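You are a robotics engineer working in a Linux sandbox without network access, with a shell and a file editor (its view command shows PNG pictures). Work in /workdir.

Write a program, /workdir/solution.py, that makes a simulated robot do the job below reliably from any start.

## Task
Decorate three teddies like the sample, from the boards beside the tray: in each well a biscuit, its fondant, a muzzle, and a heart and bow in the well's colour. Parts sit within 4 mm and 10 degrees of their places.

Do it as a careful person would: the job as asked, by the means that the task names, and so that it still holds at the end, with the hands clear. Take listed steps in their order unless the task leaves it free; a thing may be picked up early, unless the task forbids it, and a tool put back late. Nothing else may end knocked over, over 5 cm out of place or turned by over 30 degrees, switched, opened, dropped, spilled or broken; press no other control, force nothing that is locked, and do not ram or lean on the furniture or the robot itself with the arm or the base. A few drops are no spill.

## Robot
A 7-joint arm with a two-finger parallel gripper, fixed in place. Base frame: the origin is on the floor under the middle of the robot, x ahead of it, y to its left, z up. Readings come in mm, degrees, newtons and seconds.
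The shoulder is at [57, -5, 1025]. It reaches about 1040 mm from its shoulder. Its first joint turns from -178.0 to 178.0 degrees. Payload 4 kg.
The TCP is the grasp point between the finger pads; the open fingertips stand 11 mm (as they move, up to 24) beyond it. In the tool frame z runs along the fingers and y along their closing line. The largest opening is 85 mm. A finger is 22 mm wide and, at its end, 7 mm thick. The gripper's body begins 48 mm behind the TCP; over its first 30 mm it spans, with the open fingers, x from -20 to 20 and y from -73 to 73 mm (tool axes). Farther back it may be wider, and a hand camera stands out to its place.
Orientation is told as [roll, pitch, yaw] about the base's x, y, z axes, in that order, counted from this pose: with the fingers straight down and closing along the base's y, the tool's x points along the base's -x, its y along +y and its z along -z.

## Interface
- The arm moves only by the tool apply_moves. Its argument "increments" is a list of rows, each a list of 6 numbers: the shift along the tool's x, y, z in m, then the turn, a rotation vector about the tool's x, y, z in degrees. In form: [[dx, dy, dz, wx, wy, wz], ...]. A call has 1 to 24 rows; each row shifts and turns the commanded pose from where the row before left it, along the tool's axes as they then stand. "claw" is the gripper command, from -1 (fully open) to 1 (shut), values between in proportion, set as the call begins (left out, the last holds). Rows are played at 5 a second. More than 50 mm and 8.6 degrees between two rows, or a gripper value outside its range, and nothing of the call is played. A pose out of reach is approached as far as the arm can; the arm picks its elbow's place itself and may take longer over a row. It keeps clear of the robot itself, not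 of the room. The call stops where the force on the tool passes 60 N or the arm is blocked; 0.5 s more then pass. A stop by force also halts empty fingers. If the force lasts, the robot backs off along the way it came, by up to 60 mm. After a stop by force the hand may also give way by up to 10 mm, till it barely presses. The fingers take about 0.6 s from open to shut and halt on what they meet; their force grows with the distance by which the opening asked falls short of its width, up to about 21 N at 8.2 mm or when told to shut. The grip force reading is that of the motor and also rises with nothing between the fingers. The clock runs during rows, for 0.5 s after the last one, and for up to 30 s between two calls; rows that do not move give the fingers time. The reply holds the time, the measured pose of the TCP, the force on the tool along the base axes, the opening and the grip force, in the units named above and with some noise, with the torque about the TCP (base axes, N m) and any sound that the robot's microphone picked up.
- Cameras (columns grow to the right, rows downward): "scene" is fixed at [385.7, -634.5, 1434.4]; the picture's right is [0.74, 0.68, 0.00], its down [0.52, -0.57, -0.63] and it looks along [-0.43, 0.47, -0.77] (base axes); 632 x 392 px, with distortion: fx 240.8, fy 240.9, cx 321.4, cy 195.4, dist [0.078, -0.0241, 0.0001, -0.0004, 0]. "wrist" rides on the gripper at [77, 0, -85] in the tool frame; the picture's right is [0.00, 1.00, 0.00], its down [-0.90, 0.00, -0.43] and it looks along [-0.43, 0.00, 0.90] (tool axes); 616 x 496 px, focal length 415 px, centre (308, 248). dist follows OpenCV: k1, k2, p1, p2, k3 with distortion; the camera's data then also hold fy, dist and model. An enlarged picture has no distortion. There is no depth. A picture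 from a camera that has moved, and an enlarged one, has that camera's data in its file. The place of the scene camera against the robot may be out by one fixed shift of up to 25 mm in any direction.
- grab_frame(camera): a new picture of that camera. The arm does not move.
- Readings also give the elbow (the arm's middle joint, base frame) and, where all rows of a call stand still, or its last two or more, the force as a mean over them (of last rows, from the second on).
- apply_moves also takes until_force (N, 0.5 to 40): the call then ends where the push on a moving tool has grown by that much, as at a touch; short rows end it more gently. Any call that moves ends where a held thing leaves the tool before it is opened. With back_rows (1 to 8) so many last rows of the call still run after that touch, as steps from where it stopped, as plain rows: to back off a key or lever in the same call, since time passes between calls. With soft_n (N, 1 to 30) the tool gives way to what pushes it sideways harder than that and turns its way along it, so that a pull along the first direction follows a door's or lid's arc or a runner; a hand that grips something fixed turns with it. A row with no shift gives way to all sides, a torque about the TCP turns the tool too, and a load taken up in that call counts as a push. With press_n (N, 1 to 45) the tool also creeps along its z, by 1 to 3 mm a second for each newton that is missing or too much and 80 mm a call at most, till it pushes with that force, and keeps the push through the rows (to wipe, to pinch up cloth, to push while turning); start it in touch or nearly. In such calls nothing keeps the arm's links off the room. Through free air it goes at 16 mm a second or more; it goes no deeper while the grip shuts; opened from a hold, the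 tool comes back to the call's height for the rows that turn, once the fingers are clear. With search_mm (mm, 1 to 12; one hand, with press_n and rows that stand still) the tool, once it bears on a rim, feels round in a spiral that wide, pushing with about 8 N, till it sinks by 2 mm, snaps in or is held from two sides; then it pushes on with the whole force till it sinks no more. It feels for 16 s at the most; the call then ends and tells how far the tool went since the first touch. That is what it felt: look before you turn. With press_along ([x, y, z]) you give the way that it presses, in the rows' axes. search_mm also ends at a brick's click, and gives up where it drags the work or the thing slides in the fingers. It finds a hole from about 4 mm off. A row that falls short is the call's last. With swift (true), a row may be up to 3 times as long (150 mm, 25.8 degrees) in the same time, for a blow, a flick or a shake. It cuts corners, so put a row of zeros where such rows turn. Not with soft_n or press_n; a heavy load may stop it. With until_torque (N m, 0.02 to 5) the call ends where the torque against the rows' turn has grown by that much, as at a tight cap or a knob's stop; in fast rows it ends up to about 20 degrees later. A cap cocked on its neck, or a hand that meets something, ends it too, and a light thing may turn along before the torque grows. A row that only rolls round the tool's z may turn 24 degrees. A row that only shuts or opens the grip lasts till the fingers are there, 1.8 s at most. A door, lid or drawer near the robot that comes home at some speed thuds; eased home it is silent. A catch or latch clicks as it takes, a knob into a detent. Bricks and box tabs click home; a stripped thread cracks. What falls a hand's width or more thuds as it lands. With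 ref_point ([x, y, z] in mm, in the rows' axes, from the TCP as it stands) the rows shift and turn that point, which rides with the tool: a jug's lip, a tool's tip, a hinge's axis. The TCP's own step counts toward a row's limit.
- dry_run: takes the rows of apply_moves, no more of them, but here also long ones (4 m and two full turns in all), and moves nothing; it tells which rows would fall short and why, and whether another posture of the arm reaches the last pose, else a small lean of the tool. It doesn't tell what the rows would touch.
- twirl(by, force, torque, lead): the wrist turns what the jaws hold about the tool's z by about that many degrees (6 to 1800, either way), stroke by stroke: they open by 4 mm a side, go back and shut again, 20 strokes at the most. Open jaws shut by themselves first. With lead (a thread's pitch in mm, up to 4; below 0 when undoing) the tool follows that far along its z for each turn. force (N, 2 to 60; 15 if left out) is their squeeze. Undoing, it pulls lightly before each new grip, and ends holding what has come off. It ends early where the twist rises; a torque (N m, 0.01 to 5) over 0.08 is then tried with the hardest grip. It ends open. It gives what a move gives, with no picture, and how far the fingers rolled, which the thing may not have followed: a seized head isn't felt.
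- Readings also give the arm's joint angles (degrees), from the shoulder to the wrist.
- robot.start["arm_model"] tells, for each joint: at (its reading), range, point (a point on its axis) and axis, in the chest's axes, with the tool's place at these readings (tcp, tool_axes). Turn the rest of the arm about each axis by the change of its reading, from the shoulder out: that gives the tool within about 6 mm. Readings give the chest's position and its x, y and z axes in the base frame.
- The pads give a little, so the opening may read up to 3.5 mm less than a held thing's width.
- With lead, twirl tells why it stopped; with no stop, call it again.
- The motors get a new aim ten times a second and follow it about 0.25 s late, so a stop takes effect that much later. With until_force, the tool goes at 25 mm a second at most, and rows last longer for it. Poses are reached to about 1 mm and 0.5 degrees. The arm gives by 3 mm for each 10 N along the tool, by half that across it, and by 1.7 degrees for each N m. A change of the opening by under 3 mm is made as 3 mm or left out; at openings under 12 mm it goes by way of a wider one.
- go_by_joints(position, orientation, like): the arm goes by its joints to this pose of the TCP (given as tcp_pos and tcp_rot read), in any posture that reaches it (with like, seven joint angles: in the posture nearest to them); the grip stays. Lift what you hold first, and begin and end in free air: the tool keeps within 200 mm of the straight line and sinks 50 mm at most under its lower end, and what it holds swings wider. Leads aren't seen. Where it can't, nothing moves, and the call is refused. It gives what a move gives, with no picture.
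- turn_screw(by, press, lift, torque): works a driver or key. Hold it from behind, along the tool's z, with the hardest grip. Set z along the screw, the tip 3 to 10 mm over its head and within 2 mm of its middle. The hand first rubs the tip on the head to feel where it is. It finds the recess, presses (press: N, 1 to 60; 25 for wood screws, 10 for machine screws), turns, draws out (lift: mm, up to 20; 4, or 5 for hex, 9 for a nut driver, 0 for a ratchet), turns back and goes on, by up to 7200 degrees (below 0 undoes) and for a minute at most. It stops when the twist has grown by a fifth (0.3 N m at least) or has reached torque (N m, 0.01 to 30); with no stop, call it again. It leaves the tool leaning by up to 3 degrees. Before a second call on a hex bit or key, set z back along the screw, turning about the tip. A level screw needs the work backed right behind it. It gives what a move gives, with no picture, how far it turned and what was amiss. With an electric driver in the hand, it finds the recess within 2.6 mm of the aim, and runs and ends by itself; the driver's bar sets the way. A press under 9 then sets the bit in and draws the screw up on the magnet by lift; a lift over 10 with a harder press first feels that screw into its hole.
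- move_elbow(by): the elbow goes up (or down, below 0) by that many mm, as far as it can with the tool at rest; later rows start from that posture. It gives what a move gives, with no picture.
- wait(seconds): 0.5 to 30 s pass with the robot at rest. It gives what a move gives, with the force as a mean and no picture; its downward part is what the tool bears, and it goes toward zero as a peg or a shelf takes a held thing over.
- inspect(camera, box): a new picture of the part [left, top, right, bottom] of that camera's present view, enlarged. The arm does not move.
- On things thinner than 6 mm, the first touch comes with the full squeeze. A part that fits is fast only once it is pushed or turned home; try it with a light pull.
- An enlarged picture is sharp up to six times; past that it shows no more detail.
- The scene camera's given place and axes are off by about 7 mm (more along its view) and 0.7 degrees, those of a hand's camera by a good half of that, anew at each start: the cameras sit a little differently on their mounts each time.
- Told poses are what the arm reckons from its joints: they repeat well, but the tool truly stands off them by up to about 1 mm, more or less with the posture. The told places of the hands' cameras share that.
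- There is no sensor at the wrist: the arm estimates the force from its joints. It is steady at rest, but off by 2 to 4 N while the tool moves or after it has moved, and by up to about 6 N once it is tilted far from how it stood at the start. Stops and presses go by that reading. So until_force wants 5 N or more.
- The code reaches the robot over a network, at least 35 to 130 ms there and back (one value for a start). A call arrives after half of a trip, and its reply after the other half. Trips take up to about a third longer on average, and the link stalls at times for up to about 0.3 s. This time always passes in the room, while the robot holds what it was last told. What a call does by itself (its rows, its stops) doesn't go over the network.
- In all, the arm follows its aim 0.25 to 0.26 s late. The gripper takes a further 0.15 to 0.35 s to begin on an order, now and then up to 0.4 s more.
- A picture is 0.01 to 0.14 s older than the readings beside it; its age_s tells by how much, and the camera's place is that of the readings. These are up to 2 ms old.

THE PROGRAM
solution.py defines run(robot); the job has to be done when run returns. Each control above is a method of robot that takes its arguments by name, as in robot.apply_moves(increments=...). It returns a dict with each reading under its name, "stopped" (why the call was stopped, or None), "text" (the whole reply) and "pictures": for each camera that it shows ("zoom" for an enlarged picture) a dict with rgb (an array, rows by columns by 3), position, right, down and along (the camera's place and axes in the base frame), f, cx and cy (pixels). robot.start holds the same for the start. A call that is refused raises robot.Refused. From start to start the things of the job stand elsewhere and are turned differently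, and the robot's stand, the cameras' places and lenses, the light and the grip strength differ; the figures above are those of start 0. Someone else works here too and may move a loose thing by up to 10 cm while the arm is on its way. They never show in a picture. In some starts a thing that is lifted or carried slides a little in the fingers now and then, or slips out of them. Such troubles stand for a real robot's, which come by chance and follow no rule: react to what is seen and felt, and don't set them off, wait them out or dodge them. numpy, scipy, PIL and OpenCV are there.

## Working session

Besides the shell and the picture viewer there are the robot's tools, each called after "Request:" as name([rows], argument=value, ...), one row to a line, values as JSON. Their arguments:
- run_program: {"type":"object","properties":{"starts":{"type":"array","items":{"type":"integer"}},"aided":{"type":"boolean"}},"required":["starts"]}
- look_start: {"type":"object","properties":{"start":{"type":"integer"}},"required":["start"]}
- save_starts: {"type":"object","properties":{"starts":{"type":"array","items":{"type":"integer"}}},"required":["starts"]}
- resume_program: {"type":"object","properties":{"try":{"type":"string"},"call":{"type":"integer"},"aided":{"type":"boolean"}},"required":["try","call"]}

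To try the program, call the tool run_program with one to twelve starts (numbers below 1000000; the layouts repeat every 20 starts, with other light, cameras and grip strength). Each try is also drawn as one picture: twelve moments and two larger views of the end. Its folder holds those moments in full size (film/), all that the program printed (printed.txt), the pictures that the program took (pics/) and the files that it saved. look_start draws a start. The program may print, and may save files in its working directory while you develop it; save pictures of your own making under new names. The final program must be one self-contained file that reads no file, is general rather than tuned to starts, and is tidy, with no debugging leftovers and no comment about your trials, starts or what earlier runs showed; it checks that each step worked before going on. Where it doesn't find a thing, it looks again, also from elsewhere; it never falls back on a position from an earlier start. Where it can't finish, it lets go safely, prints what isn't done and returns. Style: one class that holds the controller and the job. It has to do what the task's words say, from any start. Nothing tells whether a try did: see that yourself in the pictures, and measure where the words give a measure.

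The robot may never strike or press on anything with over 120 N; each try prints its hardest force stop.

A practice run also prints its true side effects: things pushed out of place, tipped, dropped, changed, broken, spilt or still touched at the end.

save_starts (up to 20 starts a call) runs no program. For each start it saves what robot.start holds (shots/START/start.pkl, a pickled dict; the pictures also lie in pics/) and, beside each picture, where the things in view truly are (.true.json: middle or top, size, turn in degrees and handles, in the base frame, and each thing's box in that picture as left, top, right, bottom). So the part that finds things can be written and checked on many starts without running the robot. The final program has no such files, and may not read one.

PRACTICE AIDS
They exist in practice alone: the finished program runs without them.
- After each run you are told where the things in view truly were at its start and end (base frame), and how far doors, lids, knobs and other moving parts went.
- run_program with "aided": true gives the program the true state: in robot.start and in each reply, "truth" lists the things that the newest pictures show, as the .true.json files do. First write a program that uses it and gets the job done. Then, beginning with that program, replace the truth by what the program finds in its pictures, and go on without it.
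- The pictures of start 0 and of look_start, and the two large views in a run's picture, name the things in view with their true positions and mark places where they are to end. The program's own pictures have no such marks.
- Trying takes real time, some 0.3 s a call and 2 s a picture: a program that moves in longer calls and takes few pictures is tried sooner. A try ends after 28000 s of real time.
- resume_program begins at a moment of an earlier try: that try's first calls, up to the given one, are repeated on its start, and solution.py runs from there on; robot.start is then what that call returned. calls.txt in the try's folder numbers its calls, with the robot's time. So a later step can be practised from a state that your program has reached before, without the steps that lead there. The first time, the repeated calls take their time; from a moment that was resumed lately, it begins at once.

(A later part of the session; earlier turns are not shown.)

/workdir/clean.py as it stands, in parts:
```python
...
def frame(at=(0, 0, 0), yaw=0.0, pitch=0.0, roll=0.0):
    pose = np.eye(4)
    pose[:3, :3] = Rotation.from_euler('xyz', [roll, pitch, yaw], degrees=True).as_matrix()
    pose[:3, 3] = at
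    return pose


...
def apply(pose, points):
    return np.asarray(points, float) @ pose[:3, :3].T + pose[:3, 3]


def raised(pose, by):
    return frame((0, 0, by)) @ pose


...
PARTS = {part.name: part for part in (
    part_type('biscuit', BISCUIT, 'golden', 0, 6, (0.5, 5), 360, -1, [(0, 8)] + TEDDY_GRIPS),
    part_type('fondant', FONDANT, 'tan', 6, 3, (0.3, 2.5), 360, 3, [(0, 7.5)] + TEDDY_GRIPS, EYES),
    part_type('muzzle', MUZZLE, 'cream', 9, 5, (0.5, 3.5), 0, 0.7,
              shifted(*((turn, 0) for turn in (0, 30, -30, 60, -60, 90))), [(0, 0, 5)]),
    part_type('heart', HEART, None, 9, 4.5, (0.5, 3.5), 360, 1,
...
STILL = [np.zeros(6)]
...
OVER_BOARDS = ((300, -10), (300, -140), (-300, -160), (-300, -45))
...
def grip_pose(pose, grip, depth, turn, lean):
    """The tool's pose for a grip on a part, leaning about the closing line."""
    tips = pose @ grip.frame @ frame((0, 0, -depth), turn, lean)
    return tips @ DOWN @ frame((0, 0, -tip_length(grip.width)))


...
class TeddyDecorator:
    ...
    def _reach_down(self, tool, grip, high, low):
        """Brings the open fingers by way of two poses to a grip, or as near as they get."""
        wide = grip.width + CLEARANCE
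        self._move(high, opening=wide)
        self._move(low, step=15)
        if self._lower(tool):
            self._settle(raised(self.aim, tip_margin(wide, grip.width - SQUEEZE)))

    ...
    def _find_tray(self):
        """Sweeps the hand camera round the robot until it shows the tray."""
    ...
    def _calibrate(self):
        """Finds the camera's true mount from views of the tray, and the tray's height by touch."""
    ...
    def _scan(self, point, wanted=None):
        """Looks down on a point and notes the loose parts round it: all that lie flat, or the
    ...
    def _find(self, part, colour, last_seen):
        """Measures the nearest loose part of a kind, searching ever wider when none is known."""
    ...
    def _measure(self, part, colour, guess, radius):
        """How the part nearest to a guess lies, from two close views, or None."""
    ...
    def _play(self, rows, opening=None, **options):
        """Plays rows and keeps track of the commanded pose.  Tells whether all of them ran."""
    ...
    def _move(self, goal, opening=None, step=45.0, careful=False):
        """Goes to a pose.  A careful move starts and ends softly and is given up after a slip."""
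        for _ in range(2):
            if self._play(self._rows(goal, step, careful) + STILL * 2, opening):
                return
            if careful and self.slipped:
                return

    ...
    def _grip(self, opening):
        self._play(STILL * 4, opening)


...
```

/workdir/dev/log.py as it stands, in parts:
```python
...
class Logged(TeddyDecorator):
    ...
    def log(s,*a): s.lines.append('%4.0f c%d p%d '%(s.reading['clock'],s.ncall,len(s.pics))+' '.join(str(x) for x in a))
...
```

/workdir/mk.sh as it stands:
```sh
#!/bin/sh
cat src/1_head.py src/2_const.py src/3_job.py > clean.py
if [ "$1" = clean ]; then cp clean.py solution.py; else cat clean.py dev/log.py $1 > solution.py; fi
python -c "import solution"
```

```bash
cd /workdir && ls runs | tr '\n' ' '; for r in runs/00[1-9]_start* runs/01[0-4]_start*; do echo "== $r: $(head -c 700 $r/printed.txt | tr '\n' '|')"; done 2>/dev/null | cut -c1-760 | head -50
```

```text
002_start1 003_start7 004_start7 005_start7 006_start7 007_start15 007_start19 008_start15 008_start19 009_start19 010_start7 011_start11 011_start15 011_start3 012_start0 012_start1 012_start10 012_start12 012_start2 012_start4 012_start5 012_start6 012_start8 012_start9 013_start5 014_start14 014_start2 014_start5 014_start9 015_start1 015_start3 015_start4 015_start5 015_start6 015_start7 015_start8 015_start9 016_start6 016_start7 016_start9 017_start13 017_start9 018_start100 018_start101 018_start102 018_start103 018_start104 018_start105 018_start106 018_start107 018_start108 018_start109 018_start110 018_start111 019_start107 020_start102 020_start105 021_start101 021_start110 022_start105 022_start107 022_start108 022_start112 023_start102 023_start105 023_start112 024_start102 024_start107 024_start113 025_start114 025_start115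 025_start116 025_start117 025_start118 025_start119 026_start200 026_start201 027_start114 027_start117 027_start120 027_start121 027_start122 027_start123 028_start117 028_start122 028_start124 028_start125 029_start117 030_start117 031_start105 031_start107 031_start117 == runs/002_start1: 
== runs/003_start7: go [309.7 564.5 932.2] -> [293.2, 545.8, 947.5] [-1.0, 22.0, 35.4] F [1.3, -1.7, 1.0] w 85.2 0.2 None t 2.1 []|clock: 2.1|tcp_pos: [293.2, 545.8, 947.5]|tcp_rot: [-1.0, 22.0, 35.4]|ft_force: [1.3, -1.7, 1.0]|ft_torque: [0.34, -0.07, 0.16]|width: 85.2|gripper_force: 0.2|joint angles: [61.2, 66.9, -8.1, 15.4, -2.9, 117.5, 149.0]|elbow: [251.0, 336.0, 1191.0]|out of reach, approached as far as the arm can: row 6 (row 6: joint 6 at its end (1 is at the shoulder); short by 29.0 mm and 6.0 degrees)|joints allow a turn about the tool's z of: [330.0, -30.0]|chest position: [0.1, 0.1, 1024.9]|chest axes: [[1.0, 0.0, 0.0], [0.0, 1.0, 0.0], [0.0, 0.0, 1.0]]|go [224.8 596.5 842.2] -> [216.8, 587.2, 853.
== runs/004_start7: go [260.3 521.5 932.2] -> [260.4, 521.1, 932.4] [0.2, 25.5, -139.0] F [1.5, 0.4, -1.2] w 85.2 0.2 None t 4.4 []|[98.1, 29.1, 30.8, 100.1, -1.8, 32.4, -31.1]|go [175.2 553.5 842.2] -> [175.3, 553.2, 842.2] [0.3, 25.5, -138.9] F [1.5, -0.6, -0.7] w 85.2 0.1 None t 5.8 []|[108.5, 40.6, 31.3, 101.4, -3.8, 24.1, -42.7]|go [203.7 578.2 848.5] -> [203.9, 577.5, 848.4] [0.1, -0.2, -139.0] F [1.0, -0.1, -0.6] w 85.2 0.0 None t 7.5 []|[83.3, 49.2, 15.2, 68.8, -12.7, 63.9, -26.6]|go [284.7 483.2 848.5] -> [284.7, 482.2, 848.4] [0.0, -0.1, -139.1] F [1.7, 0.4, -0.4] w 85.2 0.0 None t 9.1 []|[73.2, 41.5, 14.2, 84.9, -11.5, 55.2, -14.9]|go [327.7 580.2 848.5] -> [327.6, 579.7, 848.5] [0.1, -0.2, -139.0] F
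== runs/005_start7: go [466 319 900] -> [466.8, 318.5, 900.0] [0.1, -0.1, -133.9] F [1.4, 0.5, 0.1] w 85.2 0.2 None t 4.2 []|go [466 319 900] -> [466.4, 318.7, 900.2] [0.2, -0.1, -133.8] F [1.7, 0.7, 0.1] w 85.2 0.0 None t 5.3 []|go [466 319 900] -> [466.4, 318.7, 900.1] [0.2, -0.1, -133.8] F [1.8, 0.4, 0.2] w 85.2 0.0 None t 6.5 []|go [466 319 900] -> [466.4, 318.7, 900.1] [0.2, -0.1, -133.8] F [1.5, 0.4, 0.1] w 85.2 0.1 None t 7.7 []|go [466 319 780] -> [466.3, 318.7, 779.8] [0.1, -0.1, -133.8] F [1.5, 0.4, -0.2] w 85.2 0.0 None t 9.9 []|touch 85 85.2 [466.5, 318.9, 760.3] [0.0, -0.1, -133.8] [1.5, 0.8, 1.4] stopped in row 24: the force on the tool changed by as much as was asked; the commanded pose now lies 
== runs/006_start7: bis0 down [278.3, 645.8, 785.8] [0.2, -0.1, -139.0] F [1.0, -0.2, -0.7] w 55.2 0.0 None []|  shut [278.7, 646.1, 786.6] [0.1, 0.0, -139.0] F [0.9, -0.5, 1.7] w 41.1 25.6 None []|  up [278.0, 646.0, 815.6] [0.1, -0.1, -139.0] F [0.8, -0.9, -0.1] w 41.1 25.7 None []|  want [475.7 447.  781.1]|  set [475.9, 446.7, 783.0] [0.0, 0.2, -134.3] F [0.8, -1.5, 3.5] w 41.1 25.7 None []|  open [475.2, 446.6, 780.9] [0.0, 0.2, -134.3] F [1.2, -0.8, -0.3] w 50.1 0.0 None []|      bare teddy biscuit [ 1.4 -0.2] 0.0 1 [758.0, 766.0]|bis1 down [332.0, 582.8, 785.6] [0.1, 9.9, -139.2] F [0.5, -0.3, 0.1] w 54.9 0.1 None []|  shut [331.8, 583.5, 786.7] [-0.1, 10.2, -139.2] F [0.7, -0.5, 4.2] w 41.7 26.0 None []
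== runs/008_start19: table [417.8, 300.6, 774.3] F [-0.6, -1.6, 1.1] w 19.7 0.0 stopped in row 20: the force on the tool changed by as much |well [474.2, 364.7, 779.3] F [1.3, -1.0, 1.7] w 19.7 0.0 stopped in row 15: the force on the tool changed by as much |bb [252.9, 504.7, 779.2] F [0.1, -0.3, 3.3] w 19.7 0.0 stopped in row 19: the force on the tool changed by as much |db [705.7, 42.3, 779.3] F [0.9, -0.6, 0.8] w 20.3 0.5 stopped in row 23: the force on the tool changed by as much |True 16|
== runs/009_start19: y cover t 0 edge -2 (-1.1) ask 33 w 38.0 20.5 dz 0.5 | 38.0 19.7 held ([667.0, 169.0], -50.0, 0, [781.0, 785.0]) after ([667.0, 170.0], -50.0, 0, [762.0, 766.0])|y cover t 0 edge -2 (-1.9) ask 38 w 39.7 5.2 dz 0.3 | 39.7 4.8 held ([667.0, 169.0], -50.0, 0, [782.0, 786.0]) after ([668.0, 170.0], -50.0, 0, [762.0, 766.0])|y cover t 0 edge -2 (-0.9) ask 0 w 31.3 32.3 dz 1.3 | 30.7 32.0 held ([667.0, 168.0], -50.0, 1, [780.0, 784.0]) after ([667.0, 169.0], -50.0, 0, [762.0, 766.0])|y cover t 0 edge -1 (-0.2) ask 33 w 33.1 0.7 dz 0.2 | 32.8 0.0 held ([639.0, 207.0], -42.0, 12, [748.0, 765.0]) after ([639.0, 207.0], -42.0, 12, [748.0, 765.0])|skip fondant teddy cover ([639.0, 207.0], -42.0, 12, [7
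== runs/010_start7: DZ -0.10000000000002274|cover t 0 low -2.3 ask 38.0 w 38.4 0.1 dz 0.5 | 38.4 0.0 held 677 213 y-39 t0 z762 after 677 213 y-39 t0 z762|cover t 0 low -1.9 ask 36.5 w 36.9 1.1 dz 0.2 | 36.9 1.6 held 677 212 y-40 t0 z772 after 678 213 y-40 t0 z762|cover t 0 low -1.6 ask 38.0 w 38.4 0.0 dz 0.1 | 38.4 0.1 held 678 212 y-42 t0 z762 after 678 212 y-42 t0 z762|cover t 0 low -2.0 ask 35.5 w 36.3 2.3 dz 0.1 | 36.3 2.6 held 678 211 y-43 t0 z772 after 678 211 y-43 t0 z762|cover t 0 low -2.6 ask 38.0 w 38.1 0.0 dz 0.1 | 38.1 0.0 held 679 211 y-44 t0 z762 after 679 211 y-44 t0 z762|cover t 0 low -2.3 ask 34.5 w 35.1 0.5 dz 0.6 | 34.8 0.1 held 680 210 y-44 t0 z762 after 680 210 y-44 t0 z762|cover t 0 low -2
== runs/011_start11: cfg 8 -2 37 0 573 188 y-44 t0 z762|  err [ 0.4 -0.6  0.2] w 38.9 5.3 F [0.3, -0.1, 1.3] | 38.9 5.5 held 573 189 y-45 t0 z771 [58.0, 58.0, 4.0]|  err [-0.2 -0.2 -0. ] w 38.9 5.3 F [0.1, -0.6, 1.0] | 38.9 4.6 held 573 188 y-44 t0 z771 [58.0, 58.0, 4.0]|  err [ 0.1  0.3 -0. ] w 36.8 0.1 F [-1.2, -1.2, -0.4] | 36.8 0.1 held 574 189 y-44 t0 z762 [58.0, 58.0, 4.0]|cfg 8 -4 37 0 632 131 y-44 t0 z762|  err [ 0.5  0.  -0.1] w 38.9 5.7 F [0.3, -1.2, 0.2] | 38.9 5.2 held 632 131 y-44 t0 z772 [58.0, 58.0, 4.0]|  err [ 0.  -0.3 -0.1] w 38.9 3.5 F [-1.0, -1.4, -0.1] | 38.9 5.1 held 632 131 y-44 t0 z771 [58.0, 58.0, 4.0]|  err [ 0.  -0.2 -0.1] w 38.4 3.5 F [-1.1, -1.0, 1.8] | 38.4 3.7 held 633 132 y-44 t0 
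== runs/011_start15: cfg 14 -1 38 0 616 216 y-45 t0 z762|  err [-0.3  0.1  0.4] w 40.7 6.8 F [-0.1, -0.3, 0.5] | 40.7 6.0 held 616 215 y-46 t0 z771 [58.0, 58.0, 4.0]|  err [-0.1  0.  -0. ] w 40.7 6.1 F [0.5, -0.3, -0.1] | 40.7 6.1 held 616 215 y-46 t0 z772 [58.0, 58.0, 4.0]|  err [-0.3 -0.4 -0.2] w 40.7 6.2 F [-0.9, 0.1, 0.3] | 40.7 6.2 held 617 216 y-46 t0 z771 [58.0, 58.0, 4.0]|cfg 8 -1 37.5 1 674 158 y-45 t0 z762|  err [ 0.1 -0.2 -0.1] w 39.2 3.0 F [0.1, -0.8, -1.1] | 39.2 2.7 held 674 157 y-46 t0 z772 [58.0, 58.0, 4.0]|  err [0.  0.1 0.2] w 39.2 4.4 F [-2.3, -0.2, 0.2] | 39.2 4.4 held 673 157 y-46 t0 z771 [58.0, 58.0, 4.0]|  err [ 0.3  0.4 -0.1] w 39.6 2.8 F [-0.9, 0.5, -0.5] | 39.6 2.6 held 674 157 y-46 t0 
== runs/011_start3: cfg 8 -2 37 1 553 265 y-39 t0 z762|  err [-0.3 -0.  -0.3] w 38.9 5.6 F [0.7, 0.0, -0.4] | 38.9 5.9 held 552 265 y-39 t0 z771 [58.0, 58.0, 4.0]|  err [ 0.1 -0.4  0.6] w 39.1 6.7 F [-0.8, -1.0, -0.7] | 39.1 5.9 held 552 264 y-39 t0 z771 [58.0, 58.0, 4.0]|  err [-0.3  0.3 -0.3] w 38.4 4.9 F [0.5, 0.0, 0.2] | 38.4 4.8 held 553 266 y-39 t0 z772 [58.0, 58.0, 4.0]|cfg 12 -2 37 1 617 213 y-39 t0 z762|  err [-0.1  0.2 -0.1] w 40.5 9.0 F [0.2, -1.1, -0.3] | 40.5 8.8 held 617 213 y-39 t0 z771 [58.0, 58.0, 4.0]|  err [-0.3  0.3 -0. ] w 40.5 8.9 F [0.6, -0.2, 0.2] | 40.5 9.1 held 617 213 y-39 t1 z771 [58.0, 58.0, 4.0]|  err [0.1 0.1 0.2] w 40.5 9.8 F [0.5, -0.5, -0.2] | 40.5 9.3 held 616 213 y-39 t1 z771
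== runs/012_start0: missing sample teddy|
== runs/012_start1: 
== runs/012_start10: missing sample teddy|
== runs/012_start12: 
== runs/012_start2: 
== runs/012_start4: missing sample teddy|
== runs/012_start5: 
== runs/012_start6: missing sample teddy|
== runs/012_start8: 
== runs/012_start9: missing sample teddy|
== runs/013_start5: Not done: fondant in the pink well, muzzle in the pink well, heart in the pink well, bow in the pink well|bis0 1.2/0/0 bis1 0.2/0/0 bis2 1.1/1/0 fon0 86.7/-3/0 fon1 0.8/-3/0 fon2 1.1/0/0 muz0 86.0/0/0 muz1 1.1/0/0 muz2 2.1/0/0 hea0 85.3/-3/0 hea1 0.9/-3/0 hea2 1.3/-3/0 bow0 87.4/-2/0 bow1 1.5/-2/0 bow2 1.0/-1/0|cpu 49 pics 148 notes 61|   76 c39 p13 !!   held biscuit [-0.6  4.1  0.1] m 0.89 dots 0 (597.2 268.4 782.7 y-48.3 t0.1) true(598 268 z781-790 y-49 t3 60x60x6) w 41.4 12.4|  158 c99 p27 !! stop [705.6, 198.8, 803.0] [0.9, 0.3, -2.2] 37.7 stopped in row 5: the held thing left the tool; the commanded pose is  30.7|  162 c102 p27 !!  pick fondant False lean 0 w 51.4 F 0.1 true(700 190 z76
== runs/014_start14: cpu 24 pics 41 notes 0||
== runs/014_start2: cpu 29 pics 58 notes 0||
== runs/014_start5: cpu 29 pics 58 notes 0||
== runs/014_start9: cpu 38 pics 64 notes 0||
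```

```bash
cd /workdir && cat > dev/x7.py <<'EOF'
SETS=[(8,4.8,3),(16,4.8,3),(8,8,3)]
class X(Logged):
    def run(s):
        s._find_tray(); s._calibrate()
        for st in OVER_BOARDS: s._scan(apply(s.tray,(*st,0)))
        part=PARTS['fondant']; grip=part.grips[0]
        for clear,squeeze,depth in SETS:
            seen=s._find(part,'tan',None)
            if seen is None: break
            tool=min((grip_pose(seen.pose,grip,depth,-90,l) for l in sorted(range(-30,31,3),key=abs)),key=s._overreach)
            s.cur=(part,seen.pose,grip)
            s._reach_down(tool,grip,tool@frame((0,0,-25)),tool@frame((0,0,-9)))
            W=[];F=[];T=[]
            for k in range(20):
                s._play(STILL*4,grip.width+clear); t=s.reading['clock']; s._play(STILL*4,grip.width-squeeze); r=s.reading
                W.append(r['width']); F.append(r['gripper_force']); T.append(round(r['clock']-t,1))
                if r['stopped'] or F[-1]<1.5: break
            s.log(clear,squeeze,W,F,T)
            print((clear,squeeze,depth),'n',len(W),'w',W[0],W[len(W)//2],W[-2:],'F',np.percentile(F,[0,50,100]),'S'*bool(r['stopped']))
            s._grip(grip.width+8); s._move(raised(s.aim,40))
    def score(s): pass
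Logged=X
EOF
./mk.sh dev/x7.py
```

```text
(no output)
```

Request:
run_program(starts=[117,7,119,121,123])

```text
start 117: the program ran to its end; ended at 215 s after 120 calls; force stops 0; side effects: td fondant0 broken; td fondant2 broken; picture: runs/032_start117/film.png
truly, at the start (base frame, mm): teddy tray middle [480.0, 474.0, 754.0], turned -48.0 degrees; bare teddy biscuit middle [229.0, 755.0, 765.0], turned -48.0 degrees; fondant teddy cover middle [649.0, 315.0, 764.0], turned -38.0 degrees; sugar muzzle middle [212.0, 629.0, 764.0], turned -48.0 degrees; tummy heart middle [711.0, 163.0, 764.0], turned -38.0 degrees; sugar bow middle [598.0, 213.0, 765.0], turned -38.0 degrees; bare teddy biscuit middle [284.0, 694.0, 765.0], turned -48.0 degrees; fondant teddy cover middle [714.0, 264.0, 764.0], turned -38.0 degrees; sugar muzzle middle [242.0, 596.0, 764.0], turned -48.0 degrees; tummy heart middle [584.0, 261.0, 764.0], turned -38.0 degrees; bare teddy biscuit middle [339.0, 634.0, 765.0], turned -48.0 degrees; fondant teddy cover middle [778.0, 214.0, 764.0], turned -38.0 degrees; sugar muzzle middle [273.0, 562.0, 764.0], turned -48.0 degrees; tummy heart middle [647.0, 212.0, 764.0], turned -38.0 degrees; sugar bow middle [724.0, 114.0, 764.0], turned -38.0 degrees; drying board middle [682.0, 223.0, 756.0], turned -38.0 degrees
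truly, at the end (base frame, mm): teddy tray middle [480.0, 474.0, 754.0], turned -48.0 degrees; bare teddy biscuit middle [229.0, 755.0, 765.0], turned -48.0 degrees; fondant teddy cover middle [649.0, 315.0, 764.0], turned -38.0 degrees; sugar muzzle middle [212.0, 629.0, 764.0], turned -48.0 degrees; tummy heart middle [711.0, 163.0, 764.0], turned -38.0 degrees; bare teddy biscuit middle [284.0, 694.0, 765.0], turned -48.0 degrees; fondant teddy cover middle [713.0, 264.0, 764.0], turned -38.0 degrees; sugar muzzle middle [242.0, 596.0, 764.0], turned -48.0 degrees; bare teddy biscuit middle [339.0, 634.0, 765.0], turned -48.0 degrees; fondant teddy cover middle [777.0, 213.0, 764.0], turned -38.0 degrees; sugar muzzle middle [273.0, 562.0, 764.0], turned -48.0 degrees; kitchen scale tare button middle [857.0, 259.0, 769.0], slid to -0.0 (shut 0.0, open 2.0); drying board middle [682.0, 223.0, 756.0], turned -38.0 degrees; kitchen scale middle [879.0, 359.0, 759.0], turned -45.0 degrees; pink gift box lid middle [980.0, 196.0, 787.0], turned to -0.0 degrees (shut 0.0, open 125.0); gift box middle [983.0, 198.0, 768.0], turned -45.0 degrees
truly, parts that move: pink gift box lid turns from 0 (shut) to 125 (open) degrees: -0 at the start, -0 to -0 on the way, -0 at the end; kitchen scale tare button slides from 0 (shut) to 2 (open) mm: -0 at the start, -0 to -0 on the way, -0 at the end
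(8, 4.8, 3) n 7 w 37.6 37.6 [37.6, 38.4] F [1.  6.7 8.9] S
(16, 4.8, 3) n 3 w 38.0 37.6 [37.6, 37.2] F [5.3 7.7 9.7] S
(8, 8, 3) n 20 w 34.4 34.8 [35.2, 35.2] F [10.3 11.5 12. ] 
cpu 21 pics 18 notes 2 slips 2

start 7: the program ran to its end; ended at 321 s after 181 calls; force stops 0; side effects: none; picture: runs/032_start7/film.png
truly, at the start (base frame, mm): teddy tray middle [525.0, 380.0, 754.0], turned -44.0 degrees; bare teddy biscuit middle [270.0, 639.0, 765.0], turned -49.0 degrees; fondant teddy cover middle [675.0, 213.0, 764.0], turned -39.0 degrees; sugar muzzle middle [251.0, 514.0, 764.0], turned -49.0 degrees; tummy heart middle [735.0, 61.0, 764.0], turned -39.0 degrees; bare teddy biscuit middle [324.0, 577.0, 765.0], turned -49.0 degrees; fondant teddy cover middle [739.0, 162.0, 764.0], turned -39.0 degrees; sugar muzzle middle [280.0, 480.0, 764.0], turned -49.0 degrees; tummy heart middle [610.0, 161.0, 764.0], turned -39.0 degrees; bare teddy biscuit middle [378.0, 515.0, 765.0], turned -49.0 degrees; fondant teddy cover middle [803.0, 111.0, 764.0], turned -39.0 degrees; sugar muzzle middle [310.0, 446.0, 764.0], turned -49.0 degrees; tummy heart middle [673.0, 111.0, 764.0], turned -39.0 degrees; sample teddy middle [200.0, 575.0, 763.0], turned -49.0 degrees; biscuit board middle [285.0, 543.0, 756.0], turned -49.0 degrees; fondant bear middle [380.0, 685.0, 758.0]
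truly, at the end (base frame, mm): teddy tray middle [525.0, 380.0, 754.0], turned -44.0 degrees; bare teddy biscuit middle [270.0, 639.0, 765.0], turned -49.0 degrees; fondant teddy cover middle [676.0, 214.0, 764.0], turned -38.0 degrees; sugar muzzle middle [251.0, 514.0, 764.0], turned -49.0 degrees; tummy heart middle [735.0, 61.0, 764.0], turned -39.0 degrees; bare teddy biscuit middle [324.0, 577.0, 765.0], turned -49.0 degrees; fondant teddy cover middle [741.0, 162.0, 764.0], turned -38.0 degrees; sugar muzzle middle [280.0, 480.0, 764.0], turned -49.0 degrees; tummy heart middle [610.0, 161.0, 764.0], turned -39.0 degrees; bare teddy biscuit middle [378.0, 515.0, 765.0], turned -49.0 degrees; fondant teddy cover middle [804.0, 111.0, 764.0], turned -39.0 degrees; sugar muzzle middle [310.0, 446.0, 764.0], turned -49.0 degrees; tummy heart middle [673.0, 111.0, 764.0], turned -39.0 degrees; kitchen scale tare button middle [892.0, 153.0, 769.0], slid to -0.0 (shut 0.0, open 2.0); drying board middle [707.0, 122.0, 756.0], turned -39.0 degrees; kitchen scale middle [914.0, 252.0, 759.0], turned -45.0 degrees
truly, parts that move: kitchen scale tare button slides from 0 (shut) to 2 (open) mm: -0 at the start, -0 to -0 on the way, -0 at the end
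(8, 4.8, 3) n 20 w 37.5 37.5 [37.5, 38.1] F [ 6.2  8.4 10. ] 
(16, 4.8, 3) n 20 w 37.5 37.5 [37.5, 37.5] F [ 7.2  8.7 10.2] 
(8, 8, 3) n 20 w 35.7 35.7 [35.7, 35.7] F [13.7 15.4 16.9] 
cpu 21 pics 18 notes 0 slips 0

start 119: the program ran to its end; ended at 290 s after 158 calls; force stops 0; side effects: td fondant1 broken; picture: runs/032_start119/film.png
truly, at the start (base frame, mm): teddy tray middle [473.0, 365.0, 754.0], turned -41.0 degrees; bare teddy biscuit middle [189.0, 629.0, 765.0], turned -39.0 degrees; fondant teddy cover middle [667.0, 170.0, 764.0], turned -50.0 degrees; sugar muzzle middle [191.0, 502.0, 764.0], turned -39.0 degrees; tummy heart middle [696.0, 9.0, 764.0], turned -50.0 degrees; sugar bow middle [596.0, 81.0, 765.0], turned -50.0 degrees; bare teddy biscuit middle [252.0, 577.0, 765.0], turned -39.0 degrees; fondant teddy cover middle [720.0, 108.0, 764.0], turned -50.0 degrees; sugar muzzle middle [226.0, 473.0, 764.0], turned -39.0 degrees; tummy heart middle [593.0, 131.0, 764.0], turned -50.0 degrees; sugar bow middle [648.0, 20.0, 765.0], turned -50.0 degrees; bare teddy biscuit middle [316.0, 525.0, 765.0], turned -39.0 degrees; fondant teddy cover middle [773.0, 46.0, 764.0], turned -50.0 degrees; sugar muzzle middle [261.0, 445.0, 764.0], turned -39.0 degrees; tummy heart middle [645.0, 70.0, 764.0], turned -50.0 degrees; sugar bow middle [700.0, -41.0, 764.0], turned -50.0 degrees
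truly, at the end (base frame, mm): teddy tray middle [473.0, 365.0, 754.0], turned -41.0 degrees; bare teddy biscuit middle [189.0, 629.0, 765.0], turned -39.0 degrees; fondant teddy cover middle [666.0, 168.0, 764.0], turned -50.0 degrees; tummy heart middle [697.0, 9.0, 764.0], turned -50.0 degrees; sugar bow middle [596.0, 81.0, 765.0], turned -50.0 degrees; fondant teddy cover middle [721.0, 108.0, 764.0], turned -50.0 degrees; tummy heart middle [593.0, 131.0, 764.0], turned -50.0 degrees; sugar bow middle [648.0, 20.0, 765.0], turned -50.0 degrees; fondant teddy cover middle [773.0, 46.0, 764.0], turned -50.0 degrees; tummy heart middle [645.0, 70.0, 764.0], turned -50.0 degrees; sugar bow middle [700.0, -41.0, 764.0], turned -50.0 degrees; drying board middle [681.0, 74.0, 756.0], turned -50.0 degrees; kitchen scale middle [879.0, 217.0, 759.0], turned -45.0 degrees; pink gift box lid middle [981.0, 55.0, 787.0], turned to -0.0 degrees (shut 0.0, open 125.0); gift box middle [983.0, 57.0, 768.0], turned -45.0 degrees; lid middle [1089.0, 163.0, 839.0], turned -45.0 degrees
truly, parts that move: kitchen scale tare button slides from 0 (shut) to 2 (open) mm: -0 at the start, -0 to -0 on the way, -0 at the end; pink gift box lid turns from 0 (shut) to 125 (open) degrees: -0 at the start, -0 to -0 on the way, -0 at the end
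(8, 4.8, 3) n 20 w 37.4 38.1 [38.5, 38.5] F [ 6.7  8.4 12.1] 
(16, 4.8, 3) n 9 w 37.4 38.1 [37.4, 35.7] F [0.4 7.7 9.2] 
(8, 8, 3) n 20 w 35.7 35.3 [35.3, 35.3] F [14.5 14.9 15.9] 
cpu 20 pics 18 notes 0 slips 0

start 121: the program ran to its end; ended at 402 s after 206 calls; force stops 0; side effects: none; picture: runs/032_start121/film.png
truly, at the start (base frame, mm): teddy tray middle [463.0, 442.0, 754.0], turned -53.0 degrees; bare teddy biscuit middle [180.0, 729.0, 765.0], turned -49.0 degrees; fondant teddy cover middle [613.0, 294.0, 764.0], turned -45.0 degrees; tummy heart middle [655.0, 135.0, 764.0], turned -45.0 degrees; sugar bow middle [549.0, 199.0, 765.0], turned -45.0 degrees; bare teddy biscuit middle [234.0, 668.0, 765.0], turned -49.0 degrees; fondant teddy cover middle [671.0, 235.0, 764.0], turned -45.0 degrees; sugar muzzle middle [190.0, 570.0, 764.0], turned -49.0 degrees; tummy heart middle [542.0, 249.0, 764.0], turned -45.0 degrees; sugar bow middle [606.0, 142.0, 765.0], turned -45.0 degrees; bare teddy biscuit middle [288.0, 606.0, 765.0], turned -49.0 degrees; fondant teddy cover middle [729.0, 177.0, 764.0], turned -45.0 degrees; sugar muzzle middle [220.0, 536.0, 764.0], turned -49.0 degrees; tummy heart middle [599.0, 192.0, 764.0], turned -45.0 degrees; sugar bow middle [662.0, 86.0, 764.0], turned -45.0 degrees; biscuit board middle [195.0, 633.0, 756.0], turned -49.0 degrees
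truly, at the end (base frame, mm): teddy tray middle [405.0, 379.0, 754.0], turned -54.0 degrees; bare teddy biscuit middle [180.0, 729.0, 765.0], turned -49.0 degrees; fondant teddy cover middle [606.0, 282.0, 764.0], turned -47.0 degrees; tummy heart middle [655.0, 135.0, 764.0], turned -45.0 degrees; sugar bow middle [549.0, 199.0, 765.0], turned -45.0 degrees; bare teddy biscuit middle [234.0, 668.0, 765.0], turned -49.0 degrees; fondant teddy cover middle [667.0, 231.0, 764.0], turned -49.0 degrees; tummy heart middle [542.0, 249.0, 764.0], turned -45.0 degrees; sugar bow middle [606.0, 142.0, 765.0], turned -45.0 degrees; bare teddy biscuit middle [288.0, 606.0, 765.0], turned -49.0 degrees; fondant teddy cover middle [729.0, 177.0, 764.0], turned -45.0 degrees; tummy heart middle [599.0, 192.0, 764.0], turned -45.0 degrees; sugar bow middle [662.0, 86.0, 764.0], turned -45.0 degrees; drying board middle [634.0, 199.0, 756.0], turned -45.0 degrees; rolling pin middle [643.0, 487.0, 763.0], turned 170.0 degrees; kitchen scale tare button middle [822.0, 224.0, 769.0], slid to -0.0 (shut 0.0, open 2.0)
truly, parts that move: kitchen scale tare button slides from 0 (shut) to 2 (open) mm: -0 at the start, -0 to -0 on the way, -0 at the end
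(8, 4.8, 3) n 20 w 38.0 39.3 [38.7, 38.7] F [11.2 14.  18.3] 
(16, 4.8, 3) n 20 w 38.4 38.7 [38.4, 38.4] F [12.8 14.  16.7] 
(8, 8, 3) n 20 w 36.8 36.4 [36.4, 36.4] F [19.1 22.4 24.7] 
cpu 25 pics 27 notes 1 slips 0

start 123: the program ran to its end; ended at 335 s after 182 calls; force stops 0; side effects: none; picture: runs/032_start123/film.png
truly, at the start (base frame, mm): teddy tray middle [389.0, 408.0, 754.0], turned -47.0 degrees; bare teddy biscuit middle [144.0, 705.0, 765.0], turned -52.0 degrees; fondant teddy cover middle [553.0, 265.0, 764.0], turned -39.0 degrees; tummy heart middle [611.0, 112.0, 764.0], turned -39.0 degrees; sugar bow middle [499.0, 165.0, 765.0], turned -39.0 degrees; bare teddy biscuit middle [195.0, 641.0, 765.0], turned -52.0 degrees; fondant teddy cover middle [617.0, 213.0, 764.0], turned -39.0 degrees; tummy heart middle [487.0, 213.0, 764.0], turned -39.0 degrees; sugar bow middle [561.0, 114.0, 765.0], turned -39.0 degrees; bare teddy biscuit middle [246.0, 577.0, 765.0], turned -52.0 degrees; fondant teddy cover middle [680.0, 161.0, 764.0], turned -39.0 degrees; tummy heart middle [549.0, 163.0, 764.0], turned -39.0 degrees; sugar bow middle [623.0, 63.0, 764.0], turned -39.0 degrees; drying board middle [584.0, 173.0, 756.0], turned -39.0 degrees
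truly, at the end (base frame, mm): teddy tray middle [389.0, 408.0, 754.0], turned -47.0 degrees; fondant teddy cover middle [552.0, 262.0, 764.0], turned -39.0 degrees; tummy heart middle [611.0, 112.0, 764.0], turned -39.0 degrees; fondant teddy cover middle [617.0, 212.0, 764.0], turned -40.0 degrees; sugar bow middle [561.0, 114.0, 765.0], turned -39.0 degrees; bare teddy biscuit middle [246.0, 577.0, 765.0], turned -52.0 degrees; fondant teddy cover middle [681.0, 162.0, 764.0], turned -38.0 degrees; tummy heart middle [549.0, 163.0, 764.0], turned -39.0 degrees; sugar bow middle [623.0, 63.0, 764.0], turned -39.0 degrees; kitchen scale tare button middle [786.0, 188.0, 769.0], slid to -0.0 (shut 0.0, open 2.0); drying board middle [584.0, 173.0, 756.0], turned -39.0 degrees; kitchen scale middle [808.0, 288.0, 759.0], turned -45.0 degrees; pink gift box lid middle [910.0, 125.0, 787.0], turned to -0.0 degrees (shut 0.0, open 125.0); gift box middle [912.0, 128.0, 768.0], turned -45.0 degrees; rolling pin middle [608.0, 452.0, 763.0], turned 170.0 degrees; dusting brush middle [947.0, 358.0, 755.0], turned -41.0 degrees
truly, parts that move: pink gift box lid turns from 0 (shut) to 125 (open) degrees: -0 at the start, -0 to -0 on the way, -0 at the end; kitchen scale tare button slides from 0 (shut) to 2 (open) mm: -0 at the start, -0 to -0 on the way, -0 at the end
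(8, 4.8, 3) n 20 w 38.1 38.8 [39.3, 39.3] F [ 8.2 11.5 16. ] 
(16, 4.8, 3) n 20 w 37.6 37.6 [37.6, 37.6] F [7.6 8.5 8.9] 
(8, 8, 3) n 20 w 36.0 36.0 [36.0, 36.0] F [14.6 15.8 16.3] 
cpu 21 pics 18 notes 0 slips 0
```

```bash
cd /workdir && cat > dev/x7.py <<'EOF'
import os
# clear, squeeze, depth, grip, offcentre
ALL=[[(10,4.8,3,0,3),(1.0,4.8,3,0,0),(8,4.8,3,1,0)],
     [(8,4.8,0,0,0),(8,6.2,3,0,0),(8,4.8,6,0,0)]]
class X(Logged):
    def run(s):
        s._find_tray(); s._calibrate()
        for st in OVER_BOARDS: s._scan(apply(s.tray,(*st,0)))
        part=PARTS['fondant']
        for clear,squeeze,depth,gi,off in ALL[WHICH]:
            grip=part.grips[gi]
            seen=s._find(part,'tan',None)
            if seen is None: break
            tool=min((grip_pose(seen.pose,grip,depth,-90,l) for l in sorted(range(-30,31,3),key=abs)),key=s._overreach)
            s.cur=(part,seen.pose,grip)
            s._reach_down(tool,grip,tool@frame((0,0,-25)),tool@frame((0,0,-9)))
            W=[];F=[];T=[]
            for k in range(24):
                s._play(STILL*4,grip.width+clear)
                if off: s._move(tool@frame((0,off*(k%2==0),0)))
                t=s.reading['clock']; s._play(STILL*4,grip.width-squeeze); r=s.reading
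                W.append(r['width']); F.append(r['gripper_force']); T.append(round(r['clock']-t,1))
                if r['stopped'] or F[-1]<1.5: break
            s.log(clear,squeeze,W,F,T)
            s._grip(grip.width+8); s._move(raised(s.aim,40))
            after=s._measure(part,'tan',seen.pose,30)
            print((clear,squeeze,depth,gi,off),'n',len(W),'w',W[0],W[len(W)//2],W[-2:],'F',np.percentile(F,[0,50,100]),'S'*bool(r['stopped']),after and round(after.share,3))
    def score(s): pass
Logged=X
WHICH=0
EOF
./mk.sh dev/x7.py
```

```text
(no output)
```

Request:
run_program(starts=[117,119])

```text
start 117: the program ran to its end; ended at 116 s after 64 calls; force stops 0; side effects: td fondant0 broken; picture: runs/033_start117/film.png
truly, at the start (base frame, mm): teddy tray middle [480.0, 474.0, 754.0], turned -48.0 degrees; bare teddy biscuit middle [229.0, 755.0, 765.0], turned -48.0 degrees; fondant teddy cover middle [649.0, 315.0, 764.0], turned -38.0 degrees; sugar muzzle middle [212.0, 629.0, 764.0], turned -48.0 degrees; tummy heart middle [711.0, 163.0, 764.0], turned -38.0 degrees; sugar bow middle [598.0, 213.0, 765.0], turned -38.0 degrees; bare teddy biscuit middle [284.0, 694.0, 765.0], turned -48.0 degrees; fondant teddy cover middle [714.0, 264.0, 764.0], turned -38.0 degrees; sugar muzzle middle [242.0, 596.0, 764.0], turned -48.0 degrees; tummy heart middle [584.0, 261.0, 764.0], turned -38.0 degrees; bare teddy biscuit middle [339.0, 634.0, 765.0], turned -48.0 degrees; fondant teddy cover middle [778.0, 214.0, 764.0], turned -38.0 degrees; sugar muzzle middle [273.0, 562.0, 764.0], turned -48.0 degrees; tummy heart middle [647.0, 212.0, 764.0], turned -38.0 degrees; sugar bow middle [724.0, 114.0, 764.0], turned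 -38.0 degrees; drying board middle [682.0, 223.0, 756.0], turned -38.0 degrees
truly, at the end (base frame, mm): teddy tray middle [481.0, 475.0, 754.0], turned -48.0 degrees; bare teddy biscuit middle [229.0, 755.0, 765.0], turned -48.0 degrees; fondant teddy cover middle [651.0, 314.0, 764.0], turned -38.0 degrees; sugar muzzle middle [212.0, 629.0, 764.0], turned -48.0 degrees; sugar bow middle [598.0, 213.0, 765.0], turned -38.0 degrees; bare teddy biscuit middle [284.0, 694.0, 765.0], turned -48.0 degrees; fondant teddy cover middle [714.0, 264.0, 764.0], turned -38.0 degrees; sugar muzzle middle [242.0, 596.0, 764.0], turned -48.0 degrees; tummy heart middle [584.0, 261.0, 764.0], turned -38.0 degrees; bare teddy biscuit middle [339.0, 634.0, 765.0], turned -48.0 degrees; fondant teddy cover middle [778.0, 214.0, 764.0], turned -38.0 degrees; sugar muzzle middle [273.0, 562.0, 764.0], turned -48.0 degrees; tummy heart middle [647.0, 212.0, 764.0], turned -38.0 degrees; drying board middle [682.0, 223.0, 756.0], turned -38.0 degrees; rolling pin middle [678.0, 522.0, 763.0], turned 170.0 degrees; kitchen scale middle [879.0, 359.0, 759.0], turned -45.0 degrees
truly, parts that move: pink gift box lid turns from 0 (shut) to 125 (open) degrees: -0 at the start, -0 to -0 on the way, -0 at the end
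Traceback (most recent call last):
  File "solution.py", line 1345, in run
    j.run()
    ~~~~~^^
  File "solution.py", line 1375, in run
    after=s._measure(part,'tan',seen.pose,30)
  File "solution.py", line 1290, in _measure
    well=None if radius>50 else s.well
                                ^^^^^^
AttributeError: 'X' object has no attribute 'well'

cpu 18 pics 16 notes 1 slips 1

start 119: the program ran to its end; ended at 139 s after 78 calls; force stops 0; side effects: td fondant0 broken; picture: runs/033_start119/film.png
truly, at the start (base frame, mm): teddy tray middle [473.0, 365.0, 754.0], turned -41.0 degrees; bare teddy biscuit middle [189.0, 629.0, 765.0], turned -39.0 degrees; fondant teddy cover middle [667.0, 170.0, 764.0], turned -50.0 degrees; sugar muzzle middle [191.0, 502.0, 764.0], turned -39.0 degrees; tummy heart middle [696.0, 9.0, 764.0], turned -50.0 degrees; sugar bow middle [596.0, 81.0, 765.0], turned -50.0 degrees; bare teddy biscuit middle [252.0, 577.0, 765.0], turned -39.0 degrees; fondant teddy cover middle [720.0, 108.0, 764.0], turned -50.0 degrees; sugar muzzle middle [226.0, 473.0, 764.0], turned -39.0 degrees; tummy heart middle [593.0, 131.0, 764.0], turned -50.0 degrees; sugar bow middle [648.0, 20.0, 765.0], turned -50.0 degrees; bare teddy biscuit middle [316.0, 525.0, 765.0], turned -39.0 degrees; fondant teddy cover middle [773.0, 46.0, 764.0], turned -50.0 degrees; sugar muzzle middle [261.0, 445.0, 764.0], turned -39.0 degrees; tummy heart middle [645.0, 70.0, 764.0], turned -50.0 degrees; sugar bow middle [700.0, -41.0, 764.0], turned -50.0 degrees
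truly, at the end (base frame, mm): teddy tray middle [473.0, 365.0, 754.0], turned -41.0 degrees; fondant teddy cover middle [670.0, 169.0, 764.0], turned -51.0 degrees; tummy heart middle [696.0, 9.0, 764.0], turned -50.0 degrees; sugar bow middle [596.0, 81.0, 765.0], turned -50.0 degrees; bare teddy biscuit middle [252.0, 577.0, 765.0], turned -39.0 degrees; fondant teddy cover middle [720.0, 108.0, 764.0], turned -50.0 degrees; tummy heart middle [593.0, 131.0, 764.0], turned -50.0 degrees; sugar bow middle [648.0, 20.0, 765.0], turned -50.0 degrees; bare teddy biscuit middle [316.0, 525.0, 765.0], turned -39.0 degrees; fondant teddy cover middle [773.0, 46.0, 764.0], turned -50.0 degrees; tummy heart middle [645.0, 70.0, 764.0], turned -50.0 degrees; sugar bow middle [700.0, -41.0, 764.0], turned -50.0 degrees; drying board middle [680.0, 74.0, 756.0], turned -50.0 degrees; kitchen scale tare button middle [857.0, 118.0, 769.0], slid to -0.0 (shut 0.0, open 2.0); rolling pin middle [678.0, 381.0, 763.0], turned 170.0 degrees; kitchen scale middle [879.0, 217.0, 759.0], turned -45.0 degrees
truly, parts that move: kitchen scale tare button slides from 0 (shut) to 2 (open) mm: -0 at the start, -0 to -0 on the way, -0 at the end
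Traceback (most recent call last):
  File "solution.py", line 1345, in run
    j.run()
    ~~~~~^^
  File "solution.py", line 1375, in run
    after=s._measure(part,'tan',seen.pose,30)
  File "solution.py", line 1290, in _measure
    well=None if radius>50 else s.well
                                ^^^^^^
AttributeError: 'X' object has no attribute 'well'

cpu 18 pics 16 notes 1 slips 1
```

```bash
cd /workdir && sed -i 's/^WHICH=0/WHICH=1/' dev/x7.py && ./mk.sh dev/x7.py
```

```text
(no output)
```

Request:
run_program(starts=[117,119])

```text
start 117: the program ran to its end; ended at 172 s after 90 calls; force stops 0; side effects: none; picture: runs/034_start117/film.png
truly, at the start (base frame, mm): teddy tray middle [480.0, 474.0, 754.0], turned -48.0 degrees; bare teddy biscuit middle [229.0, 755.0, 765.0], turned -48.0 degrees; fondant teddy cover middle [649.0, 315.0, 764.0], turned -38.0 degrees; sugar muzzle middle [212.0, 629.0, 764.0], turned -48.0 degrees; tummy heart middle [711.0, 163.0, 764.0], turned -38.0 degrees; sugar bow middle [598.0, 213.0, 765.0], turned -38.0 degrees; bare teddy biscuit middle [284.0, 694.0, 765.0], turned -48.0 degrees; fondant teddy cover middle [714.0, 264.0, 764.0], turned -38.0 degrees; sugar muzzle middle [242.0, 596.0, 764.0], turned -48.0 degrees; tummy heart middle [584.0, 261.0, 764.0], turned -38.0 degrees; bare teddy biscuit middle [339.0, 634.0, 765.0], turned -48.0 degrees; fondant teddy cover middle [778.0, 214.0, 764.0], turned -38.0 degrees; sugar muzzle middle [273.0, 562.0, 764.0], turned -48.0 degrees; tummy heart middle [647.0, 212.0, 764.0], turned -38.0 degrees; sugar bow middle [724.0, 114.0, 764.0], turned -38.0 degrees; drying board middle [682.0, 223.0, 756.0], turned -38.0 degrees
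truly, at the end (base frame, mm): teddy tray middle [481.0, 475.0, 754.0], turned -48.0 degrees; bare teddy biscuit middle [229.0, 755.0, 765.0], turned -48.0 degrees; fondant teddy cover middle [644.0, 310.0, 764.0], turned -38.0 degrees; sugar muzzle middle [212.0, 629.0, 764.0], turned -48.0 degrees; sugar bow middle [598.0, 213.0, 765.0], turned -38.0 degrees; bare teddy biscuit middle [284.0, 694.0, 765.0], turned -48.0 degrees; fondant teddy cover middle [714.0, 264.0, 764.0], turned -38.0 degrees; sugar muzzle middle [242.0, 596.0, 764.0], turned -48.0 degrees; tummy heart middle [584.0, 261.0, 764.0], turned -38.0 degrees; bare teddy biscuit middle [339.0, 634.0, 765.0], turned -48.0 degrees; fondant teddy cover middle [778.0, 214.0, 764.0], turned -38.0 degrees; sugar muzzle middle [273.0, 562.0, 764.0], turned -48.0 degrees; tummy heart middle [648.0, 212.0, 764.0], turned -38.0 degrees; drying board middle [682.0, 223.0, 756.0], turned -38.0 degrees; rolling pin middle [678.0, 522.0, 763.0], turned 170.0 degrees; kitchen scale middle [879.0, 359.0, 759.0], turned -45.0 degrees
truly, parts that move: pink gift box lid turns from 0 (shut) to 125 (open) degrees: -0 at the start, -0 to -0 on the way, -0 at the end
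Traceback (most recent call last):
  File "solution.py", line 1345, in run
    j.run()
    ~~~~~^^
  File "solution.py", line 1375, in run
    after=s._measure(part,'tan',seen.pose,30)
  File "solution.py", line 1290, in _measure
    well=None if radius>50 else s.well
                                ^^^^^^
AttributeError: 'X' object has no attribute 'well'

cpu 19 pics 16 notes 0 slips 0

start 119: the program ran to its end; ended at 173 s after 91 calls; force stops 0; side effects: none; picture: runs/034_start119/film.png
truly, at the start (base frame, mm): teddy tray middle [473.0, 365.0, 754.0], turned -41.0 degrees; bare teddy biscuit middle [189.0, 629.0, 765.0], turned -39.0 degrees; fondant teddy cover middle [667.0, 170.0, 764.0], turned -50.0 degrees; sugar muzzle middle [191.0, 502.0, 764.0], turned -39.0 degrees; tummy heart middle [696.0, 9.0, 764.0], turned -50.0 degrees; sugar bow middle [596.0, 81.0, 765.0], turned -50.0 degrees; bare teddy biscuit middle [252.0, 577.0, 765.0], turned -39.0 degrees; fondant teddy cover middle [720.0, 108.0, 764.0], turned -50.0 degrees; sugar muzzle middle [226.0, 473.0, 764.0], turned -39.0 degrees; tummy heart middle [593.0, 131.0, 764.0], turned -50.0 degrees; sugar bow middle [648.0, 20.0, 765.0], turned -50.0 degrees; bare teddy biscuit middle [316.0, 525.0, 765.0], turned -39.0 degrees; fondant teddy cover middle [773.0, 46.0, 764.0], turned -50.0 degrees; sugar muzzle middle [261.0, 445.0, 764.0], turned -39.0 degrees; tummy heart middle [645.0, 70.0, 764.0], turned -50.0 degrees; sugar bow middle [700.0, -41.0, 764.0], turned -50.0 degrees
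truly, at the end (base frame, mm): teddy tray middle [473.0, 365.0, 754.0], turned -41.0 degrees; fondant teddy cover middle [663.0, 167.0, 764.0], turned -49.0 degrees; tummy heart middle [696.0, 9.0, 764.0], turned -50.0 degrees; sugar bow middle [596.0, 81.0, 765.0], turned -50.0 degrees; bare teddy biscuit middle [252.0, 577.0, 765.0], turned -39.0 degrees; fondant teddy cover middle [720.0, 108.0, 764.0], turned -50.0 degrees; tummy heart middle [593.0, 131.0, 764.0], turned -50.0 degrees; sugar bow middle [648.0, 20.0, 765.0], turned -50.0 degrees; bare teddy biscuit middle [316.0, 525.0, 765.0], turned -39.0 degrees; fondant teddy cover middle [773.0, 46.0, 764.0], turned -50.0 degrees; tummy heart middle [645.0, 70.0, 764.0], turned -50.0 degrees; sugar bow middle [700.0, -41.0, 764.0], turned -50.0 degrees; drying board middle [680.0, 74.0, 756.0], turned -50.0 degrees; kitchen scale tare button middle [857.0, 118.0, 769.0], slid to -0.0 (shut 0.0, open 2.0); rolling pin middle [678.0, 381.0, 763.0], turned 170.0 degrees; kitchen scale middle [879.0, 217.0, 759.0], turned -45.0 degrees
truly, parts that move: kitchen scale tare button slides from 0 (shut) to 2 (open) mm: -0 at the start, -0 to -0 on the way, -0 at the end
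Traceback (most recent call last):
  File "solution.py", line 1345, in run
    j.run()
    ~~~~~^^
  File "solution.py", line 1375, in run
    after=s._measure(part,'tan',seen.pose,30)
  File "solution.py", line 1290, in _measure
    well=None if radius>50 else s.well
                                ^^^^^^
AttributeError: 'X' object has no attribute 'well'

cpu 18 pics 16 notes 0 slips 0
```

```bash
cd /workdir && grep -h "^ *[0-9]* c[0-9]* p[0-9]* [0-9]" runs/03[34]_start11[79]/log.txt | cut -c1-420; sed -i "s/        part=PARTS\['fondant'\]$/        part=PARTS['fondant']; s.well=0/" dev/x7.py && grep -n "s.well" dev/x7.py
```

```text
 110 c57 p14 10 4.8 [37.6, 37.6, 37.2, 37.2, 37.2, 37.2, 36.0] [7.8, 8.4, 5.3, 4.6, 4.7, 4.7, 0.0] [1.7, 1.8, 2.3, 1.5, 1.7, 1.8, 2.0]
 132 c71 p14 10 4.8 [38.1, 37.4, 37.1, 37.4, 37.4, 37.1, 37.4, 37.4, 37.1, 37.4, 36.0] [8.6, 7.4, 9.7, 6.7, 7.9, 8.2, 6.1, 7.7, 9.8, 7.4, 1.5] [1.8, 1.7, 1.8, 1.9, 1.8, 1.8, 1.8, 1.8, 1.8, 1.8, 2.4]
 166 c84 p14 8 4.8 [38.0, 37.6, 38.0, 38.0, 38.0, 37.6, 37.6, 38.0, 38.0, 38.0, 38.0, 38.4, 38.4, 38.4, 38.4, 38.4, 38.0, 38.4, 38.0, 38.0, 38.0, 38.0, 38.0, 38.0] [9.6, 8.8, 9.1, 11.0, 12.2, 12.3, 11.2, 10.4, 10.8, 12.0, 11.8, 12.1, 11.9, 14.7, 15.1, 12.4, 13.5, 11.9, 14.2, 12.0, 14.4, 12.3, 12.0, 11.6] [1.7, 1.9, 1.7, 1.9, 1.9, 2.2, 2.5, 1.9, 1.9, 2.2, 2.4, 2.2, 1.8, 2.3, 1.8, 2.3, 2.3, 2.3, 2.3, 1.8, 1.7, 1.9, 1.9
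 167 c84 p14 8 4.8 [38.1, 38.1, 38.5, 38.1, 38.5, 38.5, 38.5, 38.5, 38.8, 38.8, 38.5, 38.8, 38.5, 38.8, 38.8, 38.5, 38.8, 38.8, 38.8, 38.8, 38.5, 38.5, 38.5, 38.5] [9.3, 9.3, 9.1, 11.7, 10.3, 11.6, 11.5, 11.6, 11.7, 11.8, 11.9, 11.5, 14.2, 11.7, 13.9, 14.9, 12.3, 14.2, 12.2, 14.1, 14.4, 14.2, 14.9, 14.1] [1.8, 1.8, 1.9, 1.8, 1.8, 2.0, 1.9, 1.8, 1.8, 1.8, 2.0, 2.1, 2.0, 2.0, 1.8, 1.8, 1.8, 1.8, 1.8, 1.8, 2.3, 2.0, 1.8
9:        part=PARTS['fondant']; s.well=0
```

```bash
cd /workdir && cat > dev/x7.py <<'EOF'
# clear, squeeze, depth, grip
ALL=[[(8,4.8,0.7,0),(8,5.7,3,0),(8,4.8,3,1)],
     [(8,5.7,1,0),(2,4.8,3,0),(8,4.8,5.5,0)]]
class X(Logged):
    def run(s):
        s._find_tray(); s._calibrate()
        for st in OVER_BOARDS: s._scan(apply(s.tray,(*st,0)))
        part=PARTS['fondant']; s.well=0
        for clear,squeeze,depth,gi in ALL[WHICH]:
            grip=part.grips[gi]
            seen=s._find(part,'tan',None)
            W=[];F=[];T=[];S=[]
            for k in range(16):
                if seen is None: break
                tool=min((grip_pose(seen.pose,grip,depth,-90,l) for l in sorted(range(-30,31,3),key=abs)),key=s._overreach)
                s.cur=(part,seen.pose,grip)
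                s._reach_down(tool,grip,tool@frame((0,0,-25)),tool@frame((0,0,-9)))
                if clear!=8: s._play(STILL*4,grip.width+clear)
                s._play(STILL*4,grip.width-squeeze); r=s.reading
                W.append(r['width']); F.append(r['gripper_force'])
                s._play(STILL*4,grip.width+8); s._move(raised(s.aim,20))
                seen=s._measure(part,'tan',seen.pose,30); S.append(seen and round(seen.share,3))
                if r['stopped'] or F[-1]<1.5: break
            s.log(clear,squeeze,W,F,S)
            print((clear,squeeze,depth,gi),'n',len(W),'w',W[0],W[len(W)//2],W[-2:],'F',np.percentile(F,[0,50,100]),'S'*bool(r['stopped']),S[0],S[-1])
    def score(s): pass
Logged=X
WHICH=0
EOF
./mk.sh dev/x7.py
```

```text
(no output)
```

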